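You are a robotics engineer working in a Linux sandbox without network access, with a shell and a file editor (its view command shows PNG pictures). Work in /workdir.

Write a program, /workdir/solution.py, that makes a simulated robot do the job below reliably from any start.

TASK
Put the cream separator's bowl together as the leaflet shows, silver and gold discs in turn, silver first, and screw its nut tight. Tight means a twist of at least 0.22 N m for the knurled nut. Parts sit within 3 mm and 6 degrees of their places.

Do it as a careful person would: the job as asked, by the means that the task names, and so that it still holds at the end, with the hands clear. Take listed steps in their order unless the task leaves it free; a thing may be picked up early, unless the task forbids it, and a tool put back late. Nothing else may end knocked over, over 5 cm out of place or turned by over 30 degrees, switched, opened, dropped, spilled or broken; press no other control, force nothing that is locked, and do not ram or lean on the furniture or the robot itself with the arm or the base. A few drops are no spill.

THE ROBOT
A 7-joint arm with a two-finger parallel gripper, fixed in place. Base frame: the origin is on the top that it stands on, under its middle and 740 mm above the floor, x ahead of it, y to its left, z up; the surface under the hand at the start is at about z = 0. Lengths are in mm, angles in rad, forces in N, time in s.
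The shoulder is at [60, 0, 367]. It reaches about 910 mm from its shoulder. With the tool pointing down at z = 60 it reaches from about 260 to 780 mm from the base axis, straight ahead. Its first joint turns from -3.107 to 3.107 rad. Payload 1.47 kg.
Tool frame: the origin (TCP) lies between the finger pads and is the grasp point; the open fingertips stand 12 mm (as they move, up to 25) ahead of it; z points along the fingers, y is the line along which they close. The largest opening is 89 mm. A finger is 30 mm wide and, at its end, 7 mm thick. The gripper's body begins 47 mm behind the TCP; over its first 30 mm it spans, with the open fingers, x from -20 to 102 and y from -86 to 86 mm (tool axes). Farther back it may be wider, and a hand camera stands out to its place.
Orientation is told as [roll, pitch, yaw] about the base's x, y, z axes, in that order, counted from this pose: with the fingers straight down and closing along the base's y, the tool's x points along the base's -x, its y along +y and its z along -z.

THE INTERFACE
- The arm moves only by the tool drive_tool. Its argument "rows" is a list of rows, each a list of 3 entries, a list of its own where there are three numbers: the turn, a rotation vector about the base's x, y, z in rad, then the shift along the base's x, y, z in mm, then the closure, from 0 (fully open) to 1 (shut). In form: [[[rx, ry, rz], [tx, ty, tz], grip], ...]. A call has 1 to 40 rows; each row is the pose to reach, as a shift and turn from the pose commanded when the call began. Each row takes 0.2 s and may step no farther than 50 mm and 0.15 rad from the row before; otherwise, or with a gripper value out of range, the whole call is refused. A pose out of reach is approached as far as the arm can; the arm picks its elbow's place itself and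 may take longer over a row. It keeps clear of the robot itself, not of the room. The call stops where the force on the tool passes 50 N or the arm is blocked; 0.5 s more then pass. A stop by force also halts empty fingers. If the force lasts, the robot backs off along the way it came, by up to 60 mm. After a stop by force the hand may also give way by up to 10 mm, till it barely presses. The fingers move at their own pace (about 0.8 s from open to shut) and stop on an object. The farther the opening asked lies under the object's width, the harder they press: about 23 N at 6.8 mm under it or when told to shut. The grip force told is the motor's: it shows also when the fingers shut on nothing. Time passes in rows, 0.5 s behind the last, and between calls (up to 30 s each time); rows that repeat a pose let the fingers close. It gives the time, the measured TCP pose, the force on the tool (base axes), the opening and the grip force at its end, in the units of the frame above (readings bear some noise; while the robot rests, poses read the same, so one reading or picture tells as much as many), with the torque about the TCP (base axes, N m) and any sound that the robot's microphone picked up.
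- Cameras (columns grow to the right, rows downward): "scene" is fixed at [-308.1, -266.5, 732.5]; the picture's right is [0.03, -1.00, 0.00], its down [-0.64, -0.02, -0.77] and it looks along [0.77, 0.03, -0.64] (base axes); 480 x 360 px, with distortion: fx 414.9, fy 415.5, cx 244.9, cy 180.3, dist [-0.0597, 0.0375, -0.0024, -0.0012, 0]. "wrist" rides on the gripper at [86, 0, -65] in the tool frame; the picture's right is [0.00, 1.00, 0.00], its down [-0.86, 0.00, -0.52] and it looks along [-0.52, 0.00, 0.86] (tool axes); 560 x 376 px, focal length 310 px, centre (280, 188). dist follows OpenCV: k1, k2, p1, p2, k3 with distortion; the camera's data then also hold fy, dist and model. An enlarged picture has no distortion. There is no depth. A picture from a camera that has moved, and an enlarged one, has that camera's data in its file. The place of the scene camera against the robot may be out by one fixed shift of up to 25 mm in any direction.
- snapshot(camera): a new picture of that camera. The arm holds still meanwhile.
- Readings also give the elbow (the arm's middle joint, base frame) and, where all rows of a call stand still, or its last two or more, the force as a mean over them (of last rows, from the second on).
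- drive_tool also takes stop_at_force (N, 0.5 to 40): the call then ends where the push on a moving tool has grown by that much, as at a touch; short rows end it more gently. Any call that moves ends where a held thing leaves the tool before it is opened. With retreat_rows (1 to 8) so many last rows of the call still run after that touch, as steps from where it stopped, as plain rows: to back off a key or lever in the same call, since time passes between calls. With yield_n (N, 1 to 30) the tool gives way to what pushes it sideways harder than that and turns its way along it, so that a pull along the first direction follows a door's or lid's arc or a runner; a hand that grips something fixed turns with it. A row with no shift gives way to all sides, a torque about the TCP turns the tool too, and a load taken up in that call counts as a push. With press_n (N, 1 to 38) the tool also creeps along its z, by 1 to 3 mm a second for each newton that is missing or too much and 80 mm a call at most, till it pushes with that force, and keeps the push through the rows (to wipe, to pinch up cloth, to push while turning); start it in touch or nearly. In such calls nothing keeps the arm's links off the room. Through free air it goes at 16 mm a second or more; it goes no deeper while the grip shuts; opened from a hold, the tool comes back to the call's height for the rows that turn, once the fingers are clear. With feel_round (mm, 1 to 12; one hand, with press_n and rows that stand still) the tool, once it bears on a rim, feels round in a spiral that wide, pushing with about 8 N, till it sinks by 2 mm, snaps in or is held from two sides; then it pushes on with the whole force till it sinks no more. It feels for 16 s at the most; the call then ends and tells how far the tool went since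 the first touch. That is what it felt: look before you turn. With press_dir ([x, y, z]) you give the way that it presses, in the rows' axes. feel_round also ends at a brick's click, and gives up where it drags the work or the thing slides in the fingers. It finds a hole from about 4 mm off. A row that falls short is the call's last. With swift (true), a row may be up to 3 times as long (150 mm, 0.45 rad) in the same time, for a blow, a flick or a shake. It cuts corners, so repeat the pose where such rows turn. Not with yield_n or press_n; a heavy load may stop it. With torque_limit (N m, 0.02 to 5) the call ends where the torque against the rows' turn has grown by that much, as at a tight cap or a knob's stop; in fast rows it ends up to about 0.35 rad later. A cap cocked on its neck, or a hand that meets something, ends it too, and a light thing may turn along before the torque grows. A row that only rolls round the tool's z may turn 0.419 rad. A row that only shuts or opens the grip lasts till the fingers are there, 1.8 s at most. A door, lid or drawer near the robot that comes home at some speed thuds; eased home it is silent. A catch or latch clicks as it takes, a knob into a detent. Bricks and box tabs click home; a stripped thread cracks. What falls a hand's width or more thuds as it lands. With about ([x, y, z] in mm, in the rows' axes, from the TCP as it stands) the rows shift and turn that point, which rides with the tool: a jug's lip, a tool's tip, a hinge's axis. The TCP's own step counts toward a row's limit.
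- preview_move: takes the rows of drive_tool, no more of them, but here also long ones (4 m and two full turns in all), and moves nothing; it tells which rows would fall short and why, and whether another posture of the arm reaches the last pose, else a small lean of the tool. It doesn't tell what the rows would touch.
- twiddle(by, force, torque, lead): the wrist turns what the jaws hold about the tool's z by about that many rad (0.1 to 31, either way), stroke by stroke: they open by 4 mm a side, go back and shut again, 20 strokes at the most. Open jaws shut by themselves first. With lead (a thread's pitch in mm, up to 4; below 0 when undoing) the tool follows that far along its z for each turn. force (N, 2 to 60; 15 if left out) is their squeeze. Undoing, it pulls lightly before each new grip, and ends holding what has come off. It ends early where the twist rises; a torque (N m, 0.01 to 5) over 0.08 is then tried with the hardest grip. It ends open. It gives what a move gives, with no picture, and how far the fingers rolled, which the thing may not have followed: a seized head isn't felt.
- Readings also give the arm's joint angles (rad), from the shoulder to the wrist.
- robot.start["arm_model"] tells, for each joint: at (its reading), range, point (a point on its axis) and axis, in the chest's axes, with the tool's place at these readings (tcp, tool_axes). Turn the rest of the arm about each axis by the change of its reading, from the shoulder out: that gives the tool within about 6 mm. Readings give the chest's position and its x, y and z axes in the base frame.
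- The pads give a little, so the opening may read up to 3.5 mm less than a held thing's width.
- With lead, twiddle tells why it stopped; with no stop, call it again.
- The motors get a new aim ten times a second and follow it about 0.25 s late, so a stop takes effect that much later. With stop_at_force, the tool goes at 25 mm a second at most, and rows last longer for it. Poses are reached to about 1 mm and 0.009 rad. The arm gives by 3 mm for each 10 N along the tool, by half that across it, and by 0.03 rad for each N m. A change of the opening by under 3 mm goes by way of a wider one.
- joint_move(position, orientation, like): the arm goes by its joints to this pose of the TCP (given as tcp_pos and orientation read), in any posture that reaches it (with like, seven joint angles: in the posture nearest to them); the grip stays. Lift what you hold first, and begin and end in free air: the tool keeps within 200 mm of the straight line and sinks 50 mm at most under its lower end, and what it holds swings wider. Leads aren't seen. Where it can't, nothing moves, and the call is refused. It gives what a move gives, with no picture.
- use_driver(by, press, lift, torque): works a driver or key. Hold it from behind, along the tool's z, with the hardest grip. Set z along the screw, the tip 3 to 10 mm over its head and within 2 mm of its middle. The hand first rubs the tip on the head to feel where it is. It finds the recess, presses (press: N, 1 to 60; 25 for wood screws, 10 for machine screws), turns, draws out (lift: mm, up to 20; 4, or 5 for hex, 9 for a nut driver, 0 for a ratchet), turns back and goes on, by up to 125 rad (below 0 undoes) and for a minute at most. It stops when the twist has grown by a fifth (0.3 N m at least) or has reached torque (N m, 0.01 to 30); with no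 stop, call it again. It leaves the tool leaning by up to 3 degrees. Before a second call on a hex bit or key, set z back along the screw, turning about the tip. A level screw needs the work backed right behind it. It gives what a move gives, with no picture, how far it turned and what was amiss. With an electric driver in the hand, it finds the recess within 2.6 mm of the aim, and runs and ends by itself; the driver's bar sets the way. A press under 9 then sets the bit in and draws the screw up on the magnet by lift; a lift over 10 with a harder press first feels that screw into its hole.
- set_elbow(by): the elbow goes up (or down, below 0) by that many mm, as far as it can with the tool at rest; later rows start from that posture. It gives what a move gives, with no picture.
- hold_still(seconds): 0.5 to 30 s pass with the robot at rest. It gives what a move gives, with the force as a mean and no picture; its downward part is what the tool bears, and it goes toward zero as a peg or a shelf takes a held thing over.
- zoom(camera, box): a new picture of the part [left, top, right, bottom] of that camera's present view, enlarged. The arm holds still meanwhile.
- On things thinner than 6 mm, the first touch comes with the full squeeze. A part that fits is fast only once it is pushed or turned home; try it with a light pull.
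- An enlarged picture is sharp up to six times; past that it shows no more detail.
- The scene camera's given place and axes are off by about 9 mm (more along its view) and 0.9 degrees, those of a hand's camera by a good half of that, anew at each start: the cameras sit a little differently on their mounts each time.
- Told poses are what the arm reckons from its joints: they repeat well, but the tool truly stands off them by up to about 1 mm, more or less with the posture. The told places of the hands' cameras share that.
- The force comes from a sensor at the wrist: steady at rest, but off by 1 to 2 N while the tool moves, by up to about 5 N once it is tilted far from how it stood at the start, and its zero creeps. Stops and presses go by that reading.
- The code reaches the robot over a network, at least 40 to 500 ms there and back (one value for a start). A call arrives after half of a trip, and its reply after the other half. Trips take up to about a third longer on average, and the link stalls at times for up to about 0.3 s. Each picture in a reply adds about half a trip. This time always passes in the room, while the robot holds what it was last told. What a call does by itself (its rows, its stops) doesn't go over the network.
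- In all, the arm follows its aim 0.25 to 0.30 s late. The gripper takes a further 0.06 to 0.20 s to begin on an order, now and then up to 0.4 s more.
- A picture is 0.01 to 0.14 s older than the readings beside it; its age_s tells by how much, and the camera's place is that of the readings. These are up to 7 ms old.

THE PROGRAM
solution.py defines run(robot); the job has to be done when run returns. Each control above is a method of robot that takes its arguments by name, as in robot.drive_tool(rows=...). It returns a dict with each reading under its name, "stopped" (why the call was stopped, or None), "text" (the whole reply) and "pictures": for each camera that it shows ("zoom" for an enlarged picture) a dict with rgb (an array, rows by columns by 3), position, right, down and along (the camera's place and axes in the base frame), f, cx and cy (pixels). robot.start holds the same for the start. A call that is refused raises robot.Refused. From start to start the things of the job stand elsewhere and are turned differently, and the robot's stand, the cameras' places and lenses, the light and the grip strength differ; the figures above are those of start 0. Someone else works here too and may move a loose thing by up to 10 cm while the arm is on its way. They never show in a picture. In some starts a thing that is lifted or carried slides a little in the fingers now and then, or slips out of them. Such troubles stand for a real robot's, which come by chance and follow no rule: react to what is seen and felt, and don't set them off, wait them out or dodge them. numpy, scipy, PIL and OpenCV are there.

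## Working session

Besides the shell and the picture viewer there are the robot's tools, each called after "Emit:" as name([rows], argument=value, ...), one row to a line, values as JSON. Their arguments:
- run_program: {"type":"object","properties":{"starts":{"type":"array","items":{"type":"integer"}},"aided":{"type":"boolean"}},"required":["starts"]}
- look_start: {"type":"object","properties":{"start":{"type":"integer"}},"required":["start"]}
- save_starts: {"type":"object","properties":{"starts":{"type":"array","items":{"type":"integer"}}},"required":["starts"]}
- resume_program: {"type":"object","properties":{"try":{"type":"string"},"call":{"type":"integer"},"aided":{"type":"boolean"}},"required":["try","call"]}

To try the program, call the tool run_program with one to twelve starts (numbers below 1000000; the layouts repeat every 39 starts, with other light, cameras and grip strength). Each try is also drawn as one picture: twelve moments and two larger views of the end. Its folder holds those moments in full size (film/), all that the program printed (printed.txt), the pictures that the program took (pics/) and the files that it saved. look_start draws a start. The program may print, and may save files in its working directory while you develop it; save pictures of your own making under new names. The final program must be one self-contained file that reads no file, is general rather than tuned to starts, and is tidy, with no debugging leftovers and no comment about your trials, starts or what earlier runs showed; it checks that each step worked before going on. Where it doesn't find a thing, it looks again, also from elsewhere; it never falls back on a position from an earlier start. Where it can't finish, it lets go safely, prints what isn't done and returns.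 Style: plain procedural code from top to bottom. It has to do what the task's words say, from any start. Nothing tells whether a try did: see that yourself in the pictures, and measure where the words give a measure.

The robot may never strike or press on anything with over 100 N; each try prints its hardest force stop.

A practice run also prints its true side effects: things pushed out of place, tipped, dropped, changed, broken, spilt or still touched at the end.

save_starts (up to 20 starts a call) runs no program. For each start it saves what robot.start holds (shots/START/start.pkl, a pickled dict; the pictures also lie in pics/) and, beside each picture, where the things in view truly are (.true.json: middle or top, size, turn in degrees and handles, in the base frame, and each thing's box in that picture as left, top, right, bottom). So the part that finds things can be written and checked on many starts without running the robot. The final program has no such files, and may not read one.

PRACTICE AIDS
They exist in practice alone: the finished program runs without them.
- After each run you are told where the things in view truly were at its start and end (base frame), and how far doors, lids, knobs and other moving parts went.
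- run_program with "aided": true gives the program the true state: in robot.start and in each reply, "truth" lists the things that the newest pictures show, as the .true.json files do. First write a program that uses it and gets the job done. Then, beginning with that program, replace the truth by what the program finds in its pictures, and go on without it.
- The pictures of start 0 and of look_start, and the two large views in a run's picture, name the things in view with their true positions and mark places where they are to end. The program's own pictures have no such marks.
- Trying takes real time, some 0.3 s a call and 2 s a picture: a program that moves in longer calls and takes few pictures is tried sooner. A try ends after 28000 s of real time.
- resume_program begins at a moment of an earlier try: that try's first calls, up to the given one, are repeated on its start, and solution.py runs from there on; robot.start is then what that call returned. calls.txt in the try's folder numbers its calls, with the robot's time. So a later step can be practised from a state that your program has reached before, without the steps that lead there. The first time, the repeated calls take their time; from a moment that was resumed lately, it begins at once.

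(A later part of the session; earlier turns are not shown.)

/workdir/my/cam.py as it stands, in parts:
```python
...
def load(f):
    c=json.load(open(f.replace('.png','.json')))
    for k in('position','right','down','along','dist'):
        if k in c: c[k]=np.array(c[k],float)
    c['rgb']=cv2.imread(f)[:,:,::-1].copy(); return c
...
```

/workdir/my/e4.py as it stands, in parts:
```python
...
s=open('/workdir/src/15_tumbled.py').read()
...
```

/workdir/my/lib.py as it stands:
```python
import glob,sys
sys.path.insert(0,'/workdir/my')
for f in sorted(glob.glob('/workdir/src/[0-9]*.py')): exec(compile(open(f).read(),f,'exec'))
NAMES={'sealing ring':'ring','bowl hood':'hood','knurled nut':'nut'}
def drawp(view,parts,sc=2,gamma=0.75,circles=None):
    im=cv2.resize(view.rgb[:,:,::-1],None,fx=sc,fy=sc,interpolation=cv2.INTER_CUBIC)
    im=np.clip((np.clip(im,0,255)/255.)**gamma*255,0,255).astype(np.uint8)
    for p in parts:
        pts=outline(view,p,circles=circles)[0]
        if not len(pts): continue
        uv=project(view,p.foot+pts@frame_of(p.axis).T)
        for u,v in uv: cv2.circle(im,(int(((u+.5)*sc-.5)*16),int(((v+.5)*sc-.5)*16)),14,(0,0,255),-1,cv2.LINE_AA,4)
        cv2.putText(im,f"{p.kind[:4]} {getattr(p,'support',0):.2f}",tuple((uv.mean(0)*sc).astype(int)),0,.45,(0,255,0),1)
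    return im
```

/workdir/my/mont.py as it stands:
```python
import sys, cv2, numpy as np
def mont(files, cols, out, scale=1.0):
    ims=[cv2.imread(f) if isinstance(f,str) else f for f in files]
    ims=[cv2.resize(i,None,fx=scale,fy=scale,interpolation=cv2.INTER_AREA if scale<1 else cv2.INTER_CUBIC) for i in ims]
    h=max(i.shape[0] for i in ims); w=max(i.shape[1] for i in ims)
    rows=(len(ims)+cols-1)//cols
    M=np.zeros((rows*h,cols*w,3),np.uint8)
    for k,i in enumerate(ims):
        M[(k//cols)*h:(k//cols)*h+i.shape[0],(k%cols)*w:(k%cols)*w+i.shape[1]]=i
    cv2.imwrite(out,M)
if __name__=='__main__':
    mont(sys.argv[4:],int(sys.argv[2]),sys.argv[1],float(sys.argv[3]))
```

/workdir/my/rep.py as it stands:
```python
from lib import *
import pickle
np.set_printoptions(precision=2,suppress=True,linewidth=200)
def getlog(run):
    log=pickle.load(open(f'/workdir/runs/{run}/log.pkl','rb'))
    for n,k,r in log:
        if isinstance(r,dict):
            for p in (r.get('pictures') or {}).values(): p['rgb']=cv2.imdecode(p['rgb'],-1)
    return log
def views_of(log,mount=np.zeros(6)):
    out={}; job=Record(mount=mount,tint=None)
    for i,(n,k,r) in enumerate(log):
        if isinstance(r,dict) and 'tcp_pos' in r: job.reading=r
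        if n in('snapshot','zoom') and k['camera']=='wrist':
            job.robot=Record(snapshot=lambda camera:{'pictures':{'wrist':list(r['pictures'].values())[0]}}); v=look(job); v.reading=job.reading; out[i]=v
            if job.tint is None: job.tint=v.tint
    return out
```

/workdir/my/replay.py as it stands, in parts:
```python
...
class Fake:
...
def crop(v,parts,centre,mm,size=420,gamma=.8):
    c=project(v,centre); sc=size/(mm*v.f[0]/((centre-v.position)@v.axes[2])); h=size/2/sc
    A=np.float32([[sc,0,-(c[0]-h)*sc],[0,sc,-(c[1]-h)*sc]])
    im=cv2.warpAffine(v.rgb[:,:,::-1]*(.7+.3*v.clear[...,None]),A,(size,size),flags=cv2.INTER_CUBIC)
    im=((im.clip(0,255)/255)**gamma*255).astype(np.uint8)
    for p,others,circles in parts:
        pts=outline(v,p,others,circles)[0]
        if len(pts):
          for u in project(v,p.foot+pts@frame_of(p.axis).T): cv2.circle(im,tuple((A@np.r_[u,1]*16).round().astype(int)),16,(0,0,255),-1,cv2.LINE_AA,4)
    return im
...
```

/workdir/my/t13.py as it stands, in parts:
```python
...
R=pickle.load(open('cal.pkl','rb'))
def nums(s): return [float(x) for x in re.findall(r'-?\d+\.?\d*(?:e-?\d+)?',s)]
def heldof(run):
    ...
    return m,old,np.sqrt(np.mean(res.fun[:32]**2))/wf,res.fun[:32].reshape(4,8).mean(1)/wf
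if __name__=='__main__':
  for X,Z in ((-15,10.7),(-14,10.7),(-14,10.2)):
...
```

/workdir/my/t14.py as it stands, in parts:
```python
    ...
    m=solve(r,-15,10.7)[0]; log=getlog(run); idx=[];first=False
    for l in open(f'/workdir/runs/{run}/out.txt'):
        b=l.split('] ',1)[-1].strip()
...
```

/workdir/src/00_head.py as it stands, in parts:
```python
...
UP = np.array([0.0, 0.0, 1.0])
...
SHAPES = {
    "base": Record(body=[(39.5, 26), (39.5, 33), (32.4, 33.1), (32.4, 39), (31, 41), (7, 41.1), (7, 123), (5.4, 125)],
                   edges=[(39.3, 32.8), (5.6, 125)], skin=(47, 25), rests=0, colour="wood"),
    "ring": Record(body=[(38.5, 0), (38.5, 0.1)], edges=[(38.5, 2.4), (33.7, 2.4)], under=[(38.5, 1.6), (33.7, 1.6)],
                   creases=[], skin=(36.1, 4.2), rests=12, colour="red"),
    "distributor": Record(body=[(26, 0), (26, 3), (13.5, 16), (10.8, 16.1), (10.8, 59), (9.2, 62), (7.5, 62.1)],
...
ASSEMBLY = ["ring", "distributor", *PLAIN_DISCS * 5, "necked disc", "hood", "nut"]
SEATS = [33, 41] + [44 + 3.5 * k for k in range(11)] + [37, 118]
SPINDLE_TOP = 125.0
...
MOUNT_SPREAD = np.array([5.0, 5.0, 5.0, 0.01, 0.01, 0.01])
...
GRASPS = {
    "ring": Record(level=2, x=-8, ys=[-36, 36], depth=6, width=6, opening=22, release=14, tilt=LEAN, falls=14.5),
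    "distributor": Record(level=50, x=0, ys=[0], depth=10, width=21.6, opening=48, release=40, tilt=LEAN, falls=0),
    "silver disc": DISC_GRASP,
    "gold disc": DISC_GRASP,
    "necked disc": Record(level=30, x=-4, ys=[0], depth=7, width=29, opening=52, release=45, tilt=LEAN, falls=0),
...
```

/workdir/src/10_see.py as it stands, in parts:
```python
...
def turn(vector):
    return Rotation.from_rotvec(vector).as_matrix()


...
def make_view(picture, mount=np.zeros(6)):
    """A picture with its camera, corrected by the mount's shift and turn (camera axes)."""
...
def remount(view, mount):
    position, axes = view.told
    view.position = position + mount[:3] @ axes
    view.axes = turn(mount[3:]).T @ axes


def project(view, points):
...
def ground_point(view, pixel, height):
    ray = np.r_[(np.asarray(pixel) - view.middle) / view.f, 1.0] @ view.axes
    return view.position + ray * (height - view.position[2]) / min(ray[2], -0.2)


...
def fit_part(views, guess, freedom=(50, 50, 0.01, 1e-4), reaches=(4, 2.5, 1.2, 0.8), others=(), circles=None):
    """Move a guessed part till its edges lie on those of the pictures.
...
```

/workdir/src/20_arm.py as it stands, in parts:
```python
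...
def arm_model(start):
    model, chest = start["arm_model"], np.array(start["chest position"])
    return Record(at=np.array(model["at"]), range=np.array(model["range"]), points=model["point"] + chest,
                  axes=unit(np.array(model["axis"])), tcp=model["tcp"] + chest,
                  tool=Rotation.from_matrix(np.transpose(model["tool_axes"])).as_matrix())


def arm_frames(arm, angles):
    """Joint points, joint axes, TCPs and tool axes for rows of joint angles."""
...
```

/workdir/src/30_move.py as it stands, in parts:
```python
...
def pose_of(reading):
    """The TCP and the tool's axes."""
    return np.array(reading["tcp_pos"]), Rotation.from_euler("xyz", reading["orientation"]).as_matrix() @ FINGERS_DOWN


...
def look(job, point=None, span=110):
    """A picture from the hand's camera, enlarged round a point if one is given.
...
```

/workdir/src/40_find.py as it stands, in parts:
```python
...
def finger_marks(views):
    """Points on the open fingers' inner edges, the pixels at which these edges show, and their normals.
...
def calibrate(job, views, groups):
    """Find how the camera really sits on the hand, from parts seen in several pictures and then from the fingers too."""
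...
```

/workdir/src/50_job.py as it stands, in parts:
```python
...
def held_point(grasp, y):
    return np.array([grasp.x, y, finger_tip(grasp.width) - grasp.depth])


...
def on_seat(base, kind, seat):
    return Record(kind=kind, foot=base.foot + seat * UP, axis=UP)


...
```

```bash
cd /workdir/my; cat > t16.py <<'E'
from rj import *
import pickle
R=pickle.load(open('cal.pkl','rb'))
T={'021_start45':[(415,40),(323,14),(385,-51),(446,131),(570,0),(354,105),(446,-116),(477,-25),(539,-91),(508,66),(718,-88),(772,-254),(712,-384),(635,-167),(317,-289),(587,-276)],
'021_start65':[(390,-47),(295,-63),(350,-134),(430,41),(539,-102),(335,25),(404,-206),(444,-118),(499,-190),(485,-31),(718,-88),(848,-222),(730,-398),(657,-208),(548,77),(587,-275.5)]}
for run,mount,pics,gs in R:
    if run not in T: continue
    P=np.array(T[run],float); views=[]
    for p in pics:
        v=make_view(p[0]); v.hand=pose_of(dict(tcp_pos=p[1],orientation=p[2])); v.in_the_way=[]; views.append(v)
    job=Record(mount=np.zeros(6)); groups=[[Record(kind=kind,view=views[k],pixel=px,level=lv,k=k) for kind,k,px,lv in g] for g in gs]
    calibrate(job,views,groups); print(run,(job.mount*[1,1,1,1e3,1e3,1e3]).round(1))
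    for k,v in enumerate(views):
        E=[];U=[];X=[]
        for g in groups:
            for p in g:
                if p.k==k:
                    q=ground_point(v,p.pixel,SHAPES[p.kind].rests+p.level); t=P[np.linalg.norm(P-q[:2],axis=1).argmin()]; E.append(q[:2]-t); U.append(p.pixel); X.append(np.r_[t,q[2]])
        E,U,X=map(np.array,(E,U,X)); print(' view',k,len(E),'right',v.axes[0][:2].round(2),'mean err',E.mean(0).round(1),'sd',E.std(0).round(1))
        if run.endswith('45') and k in(0,1,5): print('    ',[(*u.round().astype(int).tolist(),*(e@v.axes[:2,:2].T).round(1).tolist()) for u,e in zip(U,E)])
E
python t16.py; ls ../shots/45 ../shots/6 2>/dev/null; python - <<'E'
import pickle,numpy as np
for run in ('022_start45','021_start65','014_start6'):
    L=pickle.load(open(f'/workdir/runs/{run}/log.pkl','rb')); s=L[0][2]
    print(run,s['tcp_pos'],s['orientation'],s['chest position'],s['chest axes'],s['pictures']['wrist']['position'],s['pictures']['wrist']['along'])
E
```

```text
021_start45 [ 0.7  1.6  1.7 -3.2  8.4  2.6]
 view 0 13 right [ 0.96 -0.29] mean err [ 1.3 -2.6] sd [0.5 0.5]
     [(242, 205, 2.1, 2.0), (241, 267, 2.6, 2.5), (293, 234, 2.0, 1.5), (190, 239, 1.5, 2.5), (397, 198, 2.8, 1.2), (369, 265, 2.5, 1.9), (192, 177, 1.9, 2.2), (294, 172, 1.3, 1.2), (140, 210, 2.0, 2.4), (244, 144, 1.5, 2.1), (141, 149, 1.5, 2.6), (193, 115, 1.5, 2.3), (365, 353, 2.9, 2.6)]
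 view 1 13 right [-0.92 -0.39] mean err [ 1.1 -2.8] sd [0.9 1.3]
     [(316, 193, -0.2, -3.0), (358, 146, 0.3, -3.9), (296, 138, -0.6, -3.0), (378, 201, 1.1, -2.6), (192, 97, -1.6, -4.0), (258, 63, -0.7, -4.3), (470, 81, 3.1, -5.8), (336, 247, -0.2, -2.3), (255, 184, -0.8, -2.1), (397, 255, 0.8, -1.9), (275, 239, -0.4, -2.3), (356, 301, 0.2, -1.7), (295, 293, -0.3, -2.0)]
 view 2 13 right [-0.92 -0.39] mean err [ 2.3 -2.8] sd [1.2 1.3]
 view 3 14 right [-0.91 -0.42] mean err [ 1.6 -3.4] sd [0.9 1.1]
 view 4 5 right [-0.55 -0.84] mean err [1.5 1. ] sd [0.9 0.6]
 view 5 10 right [-0.55 -0.84] mean err [-0.5 -3.2] sd [0.8 0.8]
     [(182, 334, 3.7, -1.9), (242, 319, 3.2, -1.7), (195, 279, 2.6, -1.1), (229, 375, 3.8, -1.3), (137, 184, 3.3, -0.8), (199, 201, 2.5, -1.0), (376, 321, 4.9, -0.8), (277, 188, 2.0, -0.8), (291, 84, 2.3, -2.6), (199, 94, 1.2, -1.6)]
021_start65 [-2.  -2.4 -4.4 10.5  1.   1.4]
 view 0 16 right [ 0.77 -0.64] mean err [ 0.1 -0.2] sd [0.5 0.5]
 view 1 16 right [-1. -0.] mean err [ 0.2 -0.1] sd [0.4 0.5]
 view 2 4 right [-0.53 -0.85] mean err [-0.1  0.3] sd [0.4 0.4]
 view 3 12 right [-0.67 -0.74] mean err [ 0.3 -0.2] sd [0.6 0.7]
../shots/6:
pics
start.pkl
022_start45 [457.2, -71.6, 368.6] [-0.005, 0.007, 0.003] [0.1, -0.0, 367.0] [[1.0, 0.0002, 0.0], [-0.0002, 1.0, 0.0], [0.0, 0.0, 1.0]] [371.3 -71.  433.9] [ 0.5101 -0.0032 -0.8602]
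021_start65 [461.6, 36.3, 347.3] [0.0, 0.0, -0.002] [-0.0, -0.1, 367.0] [[1.0, 0.0002, 0.0], [-0.0002, 1.0, 0.0], [0.0, 0.0, 1.0]] [375.7  36.7 412. ] [ 0.516  -0.001  -0.8566]
014_start6 [456.7, 74.7, 372.8] [-0.002, 0.0, 0.0] [-0.1, 0.1, 367.0] [[1.0, 0.0002, 0.0], [-0.0002, 1.0, 0.0], [0.0, 0.0, 1.0]] [369.9  74.3 437.4] [ 5.163e-01 -1.000e-04 -8.565e-01]
```

```bash
cd /workdir/my; cat > t17.py <<'E'
from rj import *
import pickle
R=pickle.load(open('cal.pkl','rb'))
from t16 import T
for run,mount,pics,gs in R:
    if run not in T: continue
    P=np.array(T[run],float); views=[]; log=getlog(run); arm=arm_model(log[0][2])
    Q=np.array([log[k-1][2]['joint angles'] for k in range(1,len(log)) if log[k][0]=='snapshot'][:len(pics)]); print(Q)
    for p in pics:
        v=make_view(p[0]); v.hand=pose_of(dict(tcp_pos=p[1],orientation=p[2])); v.in_the_way=[]; v.told0=v.told; views.append(v)
    job=Record(mount=np.zeros(6)); groups=[[Record(kind=kind,view=views[k],pixel=px,level=lv,k=k) for kind,k,px,lv in g] for g in gs]
    calibrate(job,views,groups); FP,FQ,FN=finger_marks(views); f0=views[0].f.copy(); c0=views[0].middle.copy()
    tr=[P[np.linalg.norm(P-ground_point(g[0].view,g[0].pixel,20)[:2],axis=1).argmin()] for g in groups]
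    def res(x,mode):
        m=x[:6]; e=x[6:]
        for v in views: v.told=v.told0; v.f=f0; v.middle=c0
        if mode=='lens':
            for v in views: v.f=f0*(1+e[0]); v.middle=c0+300*e[1:3]
        remount(views[0],m); fr=((project(views[0],FP)-FQ)*FN).sum(1)
        if mode=='joints':
            _,_,t0,R0=arm_frames(arm,Q); _,_,t1,R1=arm_frames(arm,Q+e[:7])
            for v,a,b,A,B in zip(views,t0,t1,R0,R1):
                D=B@A.T; v.told=(b+D@(v.told0[0]-a),v.told0[1]@D.T)
        if mode=='base':
            D=turn(e[:3])
            for v in views: v.told=(D@v.told0[0]+500*e[3:6],v.told0[1]@D.T)
        for v in views: remount(v,m)
        r=[(ground_point(p.view,p.pixel,SHAPES[p.kind].rests+p.level)[:2]-t) for g,t in zip(groups,tr) for p in g]
        return np.r_[np.ravel(r),fr,m/MOUNT_SPREAD*.5,e/.02*.5]
    for mode in ('none','lens','joints','base'):
        s=least_squares(res,np.r_[job.mount,np.zeros(7)],args=(mode,),x_scale=np.r_[MOUNT_SPREAD,[.01]*7]); n=2*sum(map(len,groups))
        print(run,mode,'rms',np.sqrt(np.mean(s.fun[:n]**2)).round(2),np.sqrt(np.mean(s.fun[n:n+32]**2)).round(2),(s.x[:6]*[1,1,1,1e3,1e3,1e3]).round(1),(s.x[6:]*1e3).round(1))
E
python t17.py | grep -v "view\|  \[("
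```

```text
021_start45 [ 0.7  1.6  1.7 -3.2  8.4  2.6]
021_start65 [-2.  -2.4 -4.4 10.5  1.   1.4]
[[-0.53 -0.05  0.16  1.9   0.56  1.37 -1.79]
 [ 0.27 -0.14  0.02  2.02 -0.57  1.25  1.64]
 [ 0.33 -0.38  0.03  2.35 -0.58  1.21  1.74]
 [ 0.22 -0.48 -0.02  2.34 -0.58  1.21  1.53]
 [-0.51  0.23 -0.02  2.32 -0.45  0.05  0.49]
 [-0.55 -0.1   0.08  2.09 -0.09  0.61  0.17]]
021_start45 none rms 1.83 0.77 [ 1.2  1.   2.4 -8.4  6.   7.4] [0. 0. 0. 0. 0. 0. 0.]
021_start45 lens rms 1.7 0.4 [  1.3   1.3   1.7 -16.5  -2.3   7.4] [ 5.7 -8.9  9.6  0.   0.   0.   0. ]
021_start45 joints rms 0.37 0.21 [ 1.4  1.4  1.7 -3.7  1.9  2. ] [-3.7 -0.6 -0.9  4.9  7.8 -2.7 -4. ]
021_start45 base rms 0.87 0.69 [ 1.1  1.1  1.7 -4.9  7.4  9. ] [ 7.8 -2.8  3.5 -2.6  1.6 -6.7  0. ]
[[-0.55 -0.16 -0.04  2.04  0.56  1.25 -1.64]
 [-0.11 -0.06  0.18  1.92 -0.54  1.36  1.77]
 [-0.51  0.21 -0.01  2.36 -0.47  0.04  0.51]
 [-0.45 -0.12  0.04  2.1  -0.27  0.65  0.5 ]]
021_start65 none rms 0.5 0.33 [-2.  -2.5 -4.6 10.1  1.   0.4] [0. 0. 0. 0. 0. 0. 0.]
021_start65 lens rms 0.43 0.29 [-2.  -2.3 -3.9  7.4 -1.4  0.4] [-2.7 -2.8  3.5  0.   0.   0.   0. ]
021_start65 joints rms 0.42 0.25 [-1.4 -2.4 -4.4 10.  -2.8  3.5] [-5.4 -2.2  4.2  0.3  1.6  1.2 -5.9]
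021_start65 base rms 0.44 0.26 [-2.  -2.4 -4.4 10.6  1.   1. ] [ 1.   1.   0.7 -0.5 -0.5  3.2  0. ]
```

```bash
cd /workdir/my; cat > t18.py <<'E'
from rj import *
import sys,glob,re,pickle
from multiprocessing import Pool
def nums(s): return [float(x) for x in re.findall(r'-?\d+\.?\d*(?:e-?\d+)?',s)]
def cases(run):
    """(job, view, held part) at each spindle look."""
    log=getlog(run); L=open(f'/workdir/runs/{run}/out.txt').read().splitlines()
    m=[l for l in L if 'mount' in l][0]; n=nums(m.split('mount')[1]); mount=np.array(n[:6])/[1,1,1,1e3,1e3,1e3]; base=Record(kind='base',foot=np.array(n[6:9]),axis=UP)
    kind=None; step=0; out=[]
    for j,l in enumerate(L):
        b=l.split('] ',1)[-1].strip()
        if b.startswith('pick'):
            kind=b[5:b.index(' at')]
            while step<len(ASSEMBLY) and ASSEMBLY[step]!=kind: step+=1
        if b.startswith('spindle'):
            i=int(l[1:l.index(']')])
            job=Record(robot=Fake(log),reading=log[i-2][2],mount=mount,tint=np.zeros(2),bowl=[base]+[on_seat(base,k,s) for k,s in zip(ASSEMBLY[:step],SEATS)]); job.robot.i=i-2
            g=GRASPS[kind]; tcp,tool=pose_of(job.reading); axis=np.array([np.sin(g.tilt),0,-np.cos(g.tilt)]); best=None
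            v0=look(job)
            for y in g.ys:
                guess=Record(kind=kind,foot=tcp+tool@(held_point(g,y)-g.level*axis),axis=tool@axis)
                p=fit_part([v0],guess,(5,5,2,.1),(5,2.5,1.2,.7),circles=SHAPES[kind].edges+[(36,43)]*(kind=='hood'))
                if best is None or p.support>best.support: best=p
            out.append((job,look(job,base.foot+90*UP,80),best,i))
    return out
def fit(job,view,part,fr):
    circles = [(18.3, 117.5), (5.6, SPINDLE_TOP)] if job.bowl[-1].kind == "hood" else None
    hiding = [p for p in job.bowl[1:] if p.kind != "hood"]
    return fit_part([view], job.bowl[0], fr, (4,2.5, 1.5, 0.8) if fr[2]>1 else (3,1.5,.8), [part, *hiding], circles),circles,[part,*hiding]
if __name__=='__main__':
  ims=[]
  for run in sys.argv[1:]:
    rows=[]
    for job,view,part,i in cases(run):
        a,c,o=fit(job,view,part,(10,10,.01,1e-4)); b,_,_=fit(job,view,part,(10,10,3,.015))
        rows.append([a.support,b.support,b.foot[2],*(1e3*b.axis[:2]),*((b.foot+125*b.axis)-a.foot)[:2]])
        if (run.endswith('45') and i<60) or (run.endswith('111') and part.kind in('nut','hood','ring')): ims+=[crop(view,[(q,o,c)],job.bowl[0].foot+70*UP,110,400) for q in (a,b)]
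    rows=np.array(rows); print(run,'median',np.median(rows,axis=0).round(2),'sd',rows[:,2:].std(0).round(1),'first',rows[:2,2:].round(1).tolist(),'last',rows[-2:,2:].round(1).tolist())
  mont(ims,4,'m1.png',1)
E
python t18.py 022_start45 022_start100 022_start102 022_start105 022_start108 022_start111 022_start114 022_start117
```

```text
022_start45 median [ 0.39  0.58  2.36  4.06 -8.07  0.6  -0.22] sd [0.6 5.9 4.3 0.6 1.9] first [[4.0, -12.2, -6.6, -1.1, 4.8], [2.2, 5.4, -13.7, 0.7, -1.0]] last [[2.8, 3.4, -8.1, 0.6, -0.2], [2.4, -1.6, -0.9, 0.1, 0.4]]
022_start100 median [ 0.94  1.   -2.57 -6.33  0.77 -0.45  0.48] sd [1.7 3.1 1.9 0.4 0.5] first [[2.9, -1.6, -0.1, 0.0, 1.3], [-3.2, -4.3, 0.8, 0.4, -0.5]] last [[-4.2, -6.3, 0.2, -0.5, 0.7], [1.0, -16.7, -6.5, -0.0, 0.5]]
022_start102 median [ 0.9   0.97 -3.03 -2.8  -4.1   0.49 -0.61] sd [1.7 4.9 1.3 0.3 0.5] first [[3.4, 0.6, -5.5, 0.5, 1.0], [-4.2, -2.8, -3.4, 0.8, -0.4]] last [[-4.6, -2.2, -4.0, 0.7, -0.6], [-2.1, 16.7, 0.7, -0.7, 0.4]]
022_start105 median [ 0.79  1.   -2.73  4.85 -3.88 -0.03  0.64] sd [2.  2.4 1.9 0.3 0.6] first [[2.5, 3.5, 1.4, -0.2, 1.1], [-3.9, 8.8, -3.1, -0.1, -0.8]] last [[-4.5, 4.2, -3.9, -0.3, 0.3], [2.7, -1.2, -5.3, 1.1, 0.6]]
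022_start108 median [ 0.84  0.96 -3.05  1.89  2.73  0.73 -0.15] sd [1.8 1.8 3.3 0.5 0.3] first [[2.8, 3.5, -5.3, -0.2, 0.7], [-4.1, 1.8, 2.6, 0.7, -0.7]] last [[0.0, 0.3, -3.5, 0.0, -0.2], [-2.0, 5.2, -5.2, -0.6, -0.2]]
022_start111 median [ 0.78  0.85  1.87  1.03 -1.52 -0.51  0.13] sd [2.  4.8 6.1 0.3 0.3] first [[2.9, -0.8, -0.1, -0.6, 1.1], [2.6, 1.1, -1.5, -0.5, 0.2]] last [[-3.5, 6.2, 5.3, -0.5, 0.5], [1.5, -15.8, -19.7, -0.2, 0.2]]
022_start114 median [ 0.68  0.97 -2.14 -6.16 -1.63 -0.35 -0.55] sd [1.7 2.3 1.7 0.4 0.5] first [[3.4, 1.7, -4.2, -0.5, 0.8], [-3.0, -5.8, -1.5, 0.1, -0.6]] last [[-2.4, -8.7, -2.9, -0.7, -0.8], [1.7, -9.1, 4.0, 0.6, 0.5]]
022_start117 median [ 0.65  0.97 -2.55 -2.39 -1.77  0.46  0.11] sd [1.9 4.4 4.  0.5 0.5] first [[2.9, 0.7, 3.3, -0.8, -0.8], [-3.9, -2.2, -1.7, 0.9, 0.1]] last [[-4.9, -3.4, -4.4, -0.1, -0.9], [-1.2, 12.4, -1.2, -0.2, 0.1]]
```

View /workdir/my/m1.png

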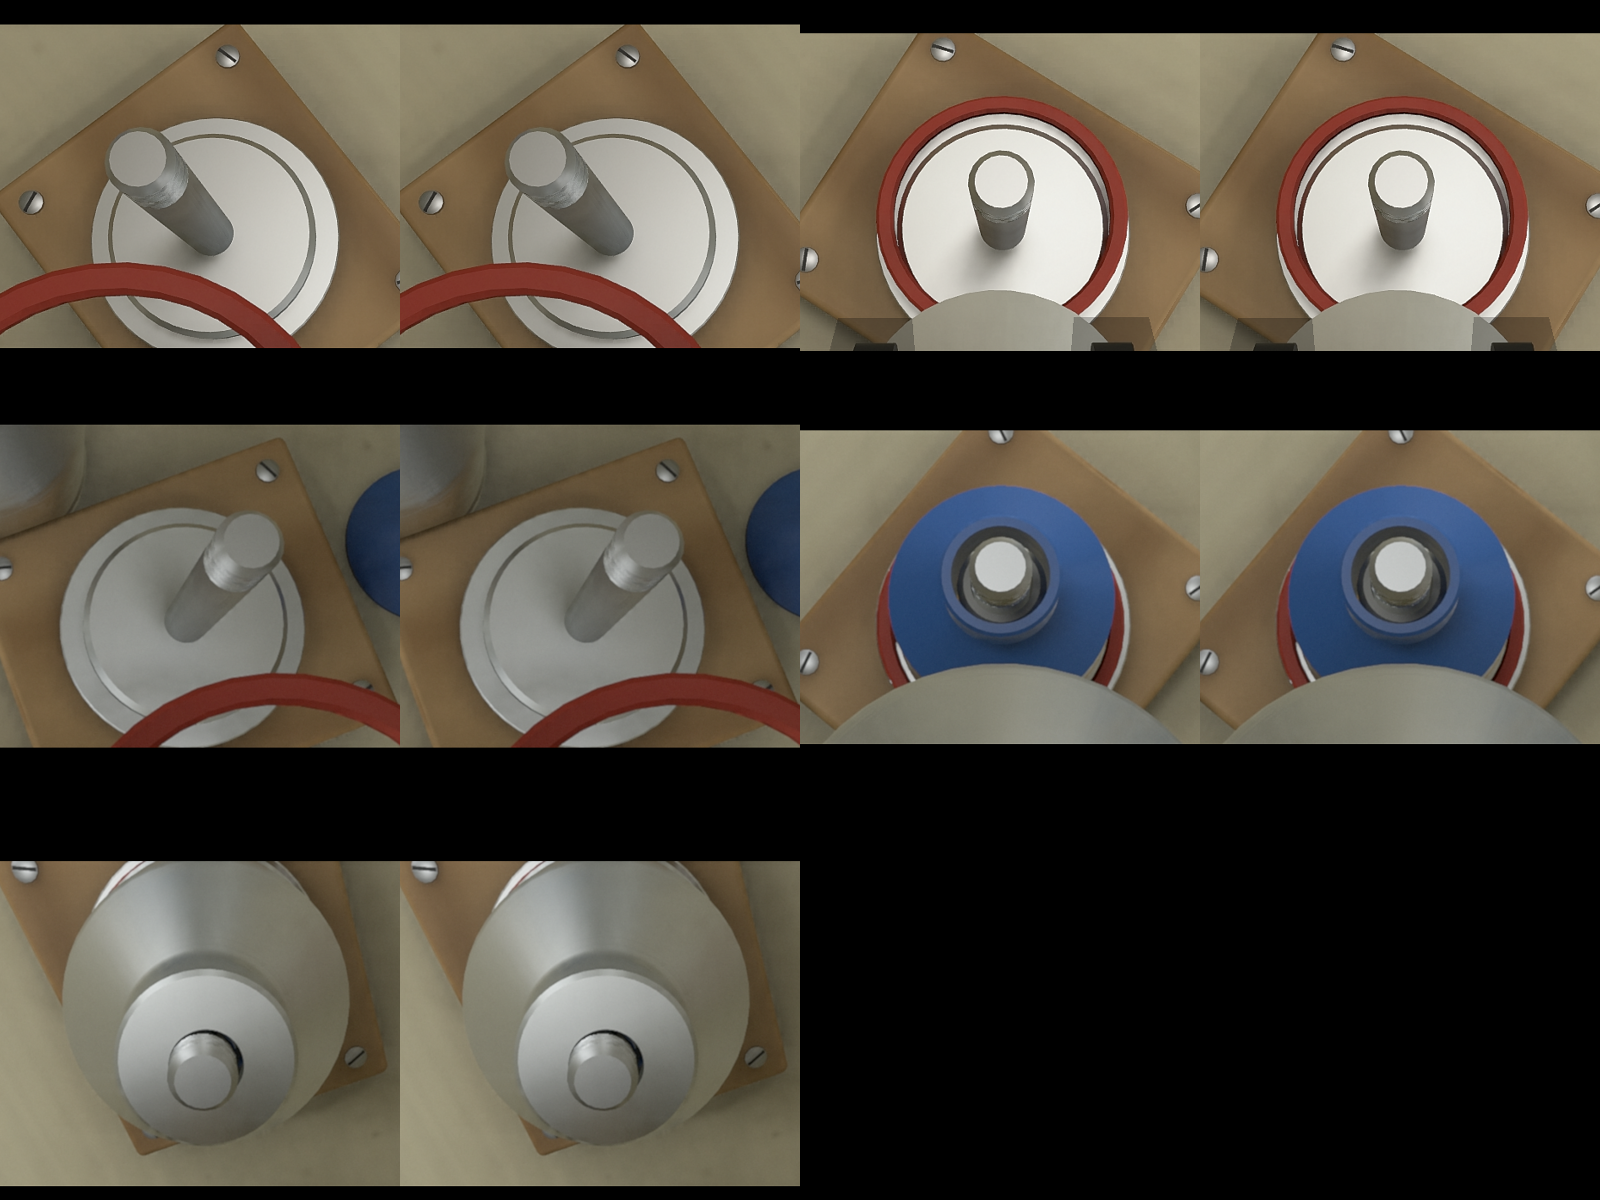

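```bash
cd /workdir/my; sed -i 's/for u in project(v,p.foot+pts@frame_of(p.axis).T)/for u in project(v,pts)/' replay.py; sed -i 's/uv=project(view,p.foot+pts@frame_of(p.axis).T)/uv=project(view,pts)/' lib.py
cat > t19.py <<'E'
from rj import *
import pickle,sys
from t18 import cases,fit
from multiprocessing import Pool
R=pickle.load(open('cal.pkl','rb'))
def correct(v,arm,q,d):
    _,_,t,Rr=arm_frames(arm,np.array([q,q+d])); D=Rr[1]@Rr[0].T
    if not hasattr(v,'told0'): v.told0=v.told
    v.told=(t[1]+D@(v.told0[0]-t[0]),v.told0[1]@D.T); return t[1]-t[0]
def one(r):
    run,mount,pics,gs=r
    views=[]; log=getlog(run); arm=arm_model(log[0][2])
    Q=np.array([log[k-1][2]['joint angles'] for k in range(1,len(log)) if log[k][0]=='snapshot'][:len(pics)])
    for p in pics:
        v=make_view(p[0]); v.hand=pose_of(dict(tcp_pos=p[1],orientation=p[2])); v.in_the_way=[]; v.told0=v.told; views.append(v)
    job=Record(mount=np.zeros(6)); groups=[[Record(kind=kind,view=views[k],pixel=px,level=lv,k=k) for kind,k,px,lv in g] for g in gs]
    calibrate(job,views,groups); FP,FQ,FN=finger_marks(views); v0=make_view(pics[0][0])
    def places(): return [np.array([ground_point(p.view,p.pixel,SHAPES[p.kind].rests+p.level) for p in g]) for g in groups]
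    def res(x,sig):
        remount(v0,x[:6])
        for v,q in zip(views,Q): correct(v,arm,q,x[6:]); remount(v,x[:6])
        return np.r_[1.0*np.ravel([m for p in places() for m in p-p.mean(0)]),((project(v0,FP)-FQ)*FN).sum(1),x[:6]/MOUNT_SPREAD*.5,x[6:]/sig*.5]
    C=cases(run)[:7]; txt=run
    for sig in (1e-6,.002):
        s=least_squares(res,np.r_[job.mount,np.zeros(7)],args=(sig,),x_scale=np.r_[MOUNT_SPREAD,[.003]*7],loss='soft_l1',f_scale=.6); res(s.x,sig)
        pl=places(); rms=np.sqrt(np.mean([m[:2]**2 for p in pl for m in p-p.mean(0)])); base=[np.median(p,axis=0) for p,g in zip(pl,groups) if g[0].kind=='base'][0]*[1,1,0]
        rows=[]
        for j,v,part,i in C:
            dz=correct(v,arm,np.array(log[i-2][2]['joint angles']),s.x[6:]); remount(v,s.x[:6]); j.bowl=[Record(**{**vars(p),'foot':np.r_[base[:2],p.foot[2]]}) for p in j.bowl]
            part=Record(**{**vars(part),'foot':part.foot+dz})
            a=fit(j,v,part,(10,10,.01,1e-4))[0]; rows.append([*(a.foot-base)[:2],a.support,dz[2]])
        txt+=f' | rms {rms:.2f} spindle {np.median(rows,axis=0).round(2).tolist()}'
    print(txt,base[:2].round(1),(s.x[6:]*1e3).round(1),flush=True)
with Pool(2) as p: p.map(one,R[8:])
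E
time python t19.py
```

```text
020_start30 | rms 0.42 spindle [0.56, -1.53, 0.63, -0.0] | rms 0.40 spindle [0.79, -1.34, 0.63, -0.05] [219.8 342.9] [-0.  -0.2 -0.6  0.6  0.4  0.9  0. ]
020_start27 | rms 0.54 spindle [0.21, 0.12, 0.95, 0.0] | rms 0.27 spindle [0.09, 0.07, 0.76, 2.19] [396.2  86.9] [-0.  -5.4  3.  -1.5 -0.1 -0.2  0.6]
020_start31 | rms 0.68 spindle [-0.27, -0.35, 0.75, -0.0] | rms 0.68 spindle [-0.31, -0.23, 0.75, -0.48] [397.2  86.7] [ 0.   1.8  0.4 -0.7  0.2  0.2 -0.1]
020_start28 | rms 0.79 spindle [0.3, 0.24, 0.77, -0.0] | rms 0.74 spindle [0.39, -0.09, 0.83, -0.66] [ 515.1 -274.3] [-0.1  0.2 -0.   1.6  0.9 -0.2 -0.2]
020_start32 | rms 0.49 spindle [0.27, 0.39, 0.87, -0.0] | rms 0.48 spindle [0.12, 0.47, 0.84, -0.63] [ 551.  -239.4] [0.  0.7 1.8 0.4 0.5 0.  0.1]
020_start29 | rms 0.27 spindle [-0.18, 0.92, 0.74, 0.0] | rms 0.15 spindle [-0.11, 0.38, 0.92, 0.88] [325.7 155.9] [-0.  -1.8 -1.5 -1.7  1.3 -0.4 -0.9]
020_start33 | rms 0.24 spindle [-0.06, 0.17, 0.78, 0.0] | rms 0.20 spindle [0.14, -0.23, 0.76, 0.47] [218.5 340.3] [-0.  -1.3 -0.6 -0.3  0.9 -0.3  0.4]
020_start38 | rms 0.24 spindle [-0.34, -0.26, 0.86, 0.0] | rms 0.21 spindle [-0.3, -0.35, 0.9, 0.17] [ 550.8 -240.2] [ 0.  -1.3  0.2  1.1  0.8 -0.2  0.6]
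020_start35 | rms 0.65 spindle [0.29, -0.88, 0.8, 0.0] | rms 0.62 spindle [0.79, -1.13, 0.84, 0.6] [395.7  85.8] [-0.1 -1.   0.1 -0.5  1.5  0.9 -0.4]
020_start37 | rms 0.38 spindle [0.33, 0.0, 0.81, 0.0] | rms 0.28 spindle [0.45, -0.37, 0.79, 1.61] [ 550.2 -310.2] [ 0.  -5.2  0.5  3.2 -0.   0.5  0. ]
021_start59 | rms 0.32 spindle [1.07, 0.01, 0.96, 0.0] | rms 0.28 spindle [0.36, 0.17, 0.83, 1.01] [ 551.7 -309.3] [-0.  -1.5  1.9 -1.3  0.9  0.1  0.1]
021_start45 | rms 0.92 spindle [0.51, 2.46, 0.41, -0.0] | rms 0.18 spindle [0.73, 0.6, 0.91, -1.97] [ 586.5 -275.2] [-0.   1.3 -2.8  3.1  7.  -1.4 -0.4]
021_start62 | rms 0.18 spindle [0.02, 0.27, 0.86, -0.0] | rms 0.17 spindle [0.28, 0.15, 0.85, 0.2] [ 514.3 -275.9] [-0.  -0.6 -0.9  0.5 -0.6  0.2 -1.2]
021_start58 | rms 0.30 spindle [-0.09, 0.07, 0.9, 0.0] | rms 0.24 spindle [-0.51, -0.04, 0.77, 0.46] [183.8 369.6] [ 0.  -0.6  2.6 -1.1  0.6 -0.6 -0.2]
021_start64 | rms 0.19 spindle [-0.2, 0.58, 0.95, -0.0] | rms 0.17 spindle [-0.03, 0.3, 0.97, -0.43] [ 549.9 -309.5] [ 0.   0.5 -0.1  0.4  0.2  0.4 -0.8]
021_start65 | rms 0.29 spindle [0.02, -0.58, 0.76, -0.0] | rms 0.24 spindle [0.4, -0.74, 0.72, -0.25] [ 585.8 -275.2] [ 0.   0.1 -0.6  0.7  0.6  0.9 -1.5]
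021_start76 | rms 0.31 spindle [1.03, 1.25, 0.98, 0.0] | rms 0.19 spindle [0.6, 0.47, 0.94, 0.73] [ 549.8 -309.6] [-0.  -1.3 -0.4 -0.3  1.7  1.  -0.6]
021_start67 | rms 0.20 spindle [0.0, -0.42, 0.91, 0.0] | rms 0.17 spindle [0.44, -0.32, 0.95, 0.26] [ 516. -275.] [ 0.  -1.2  0.4  1.2  0.2  0.5  0.7]
021_start77 | rms 0.56 spindle [0.1, -0.36, 0.83, 0.0] | rms 0.24 spindle [0.68, 0.5, 0.92, -0.58] [ 548.9 -239.3] [ 0.  -1.5 -0.2  4.3 -2.9 -1.2 -2. ]
021_start71 | rms 0.31 spindle [0.1, -1.19, 0.74, 0.0] | rms 0.26 spindle [0.67, -0.51, 0.8, 1.17] [ 551.5 -240.3] [-0.  -2.3  0.2  0.2 -0.2  1.  -0. ]
real	0m16.560s
user	0m29.885s
sys	0m1.847s
```

```bash
cd /workdir; cp -r src my/src_v22; grep -n 'pose_of\|tcp_pos\|remount\|make_view\|job.mount\|\.hand\b\|in_the_way' src/*.py | grep -v '# DEBUG' | cut -c1-190
```

```text
src/10_see.py:13:def make_view(picture, mount=np.zeros(6)):
src/10_see.py:21:    remount(view, mount)
src/10_see.py:25:def remount(view, mount):
src/30_move.py:14:def pose_of(reading):
src/30_move.py:16:    return np.array(reading["tcp_pos"]), Rotation.from_euler("xyz", reading["orientation"]).as_matrix() @ FINGERS_DOWN
src/30_move.py:29:        from_tcp, from_tool = pose_of(job.reading)
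src/30_move.py:40:        (tcp, tool), (aim_tcp, aim_tool) = pose_of(reply), path[len(rows)]
src/30_move.py:49:    tcp, tool = pose_of(job.reading)
src/30_move.py:55:    missing = overhead(*pose_of(job.reading))[2] - job.reading["tcp_pos"][2]
src/30_move.py:67:    from_tcp, from_tool = pose_of(job.reading)
src/30_move.py:117:    start, here = pose_of(job.reading), np.array(job.reading["joint angles"])
src/30_move.py:129:    view = make_view(job.robot.start["pictures"]["wrist"], job.mount)
src/30_move.py:130:    (tcp, tool), (start_tcp, start_tool) = pose_of(job.reading), pose_of(job.robot.start)
src/30_move.py:147:    view = make_view(picture, job.mount)
src/30_move.py:148:    tcp, tool = view.hand = pose_of(job.reading)
src/30_move.py:154:    view.in_the_way = blocks + [np.array(plate)]
src/30_move.py:155:    view.clear[:] = ~covered(view, view.in_the_way)
src/40_find.py:66:    (tcp, tool), marks = views[0].hand, []
src/40_find.py:81:            remount(view, mount)
src/40_find.py:89:        job.mount = least_squares(misses, job.mount, x_scale=MOUNT_SPREAD, loss="soft_l1", f_scale=0.6).x
src/40_find.py:91:            remount(view, job.mount)
src/40_find.py:92:            view.clear[:] = ~covered(view, view.in_the_way)
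src/40_find.py:97:    view = make_view(job.robot.start["pictures"]["scene"])
src/40_find.py:101:    return ground_point(view, middles[1 + sizes[1:, 4].argmax()], 10)[:2] if count > 1 else pose_of(job.robot.start)[0][:2]
src/40_find.py:113:    mark_area(job, [board, pose_of(job.robot.start)[0]])
src/40_find.py:115:    stations = [(middle, 520, 1.4), (middle, 520, -1.4), (board, 480, None), (pose_of(job.robot.start)[0], 520, None)]
src/40_find.py:189:    known = cv2.dilate(covered(view, blocks + view.in_the_way).astype(np.uint8), np.ones((5, 5))) > 0
src/50_job.py:96:    if (np.linalg.norm(swing_between(pose_of(job.reading)[1], tool)) > 0.3
src/50_job.py:112:    short = (job.reading["tcp_pos"] - tcp) @ back
src/50_job.py:122:    tcp, tool = pose_of(job.reading)
src/50_job.py:130:    tcp, tool = pose_of(job.reading)
src/50_job.py:138:    tcp, tool = pose_of(job.reading)
src/50_job.py:151:    tcp, tool = pose_of(job.reading)
src/50_job.py:236:        shift(job, np.maximum(overhead(*pose_of(job.reading)) + 40 * UP - job.reading["tcp_pos"], 0))
src/50_job.py:246:        if job.reading["tcp_pos"][2] < tcp[2] + 20 or not holding(job, held.grasp):
src/50_job.py:289:        tcp, tool = pose_of(job.reading)
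src/50_job.py:300:    height = job.reading["tcp_pos"][2]
src/50_job.py:303:    return bool(job.reading["stopped"]) and job.reading["tcp_pos"][2] < height + 3.5 and holding(job, held.grasp)
src/50_job.py:359:        tcp, tool = pose_of(job.reading)
src/50_job.py:370:                tcp, tool = pose_of(job.reading)
src/50_job.py:424:            find_again(job, Record(kind=kind, foot=pose_of(job.reading)[0], axis=UP), seat)
```

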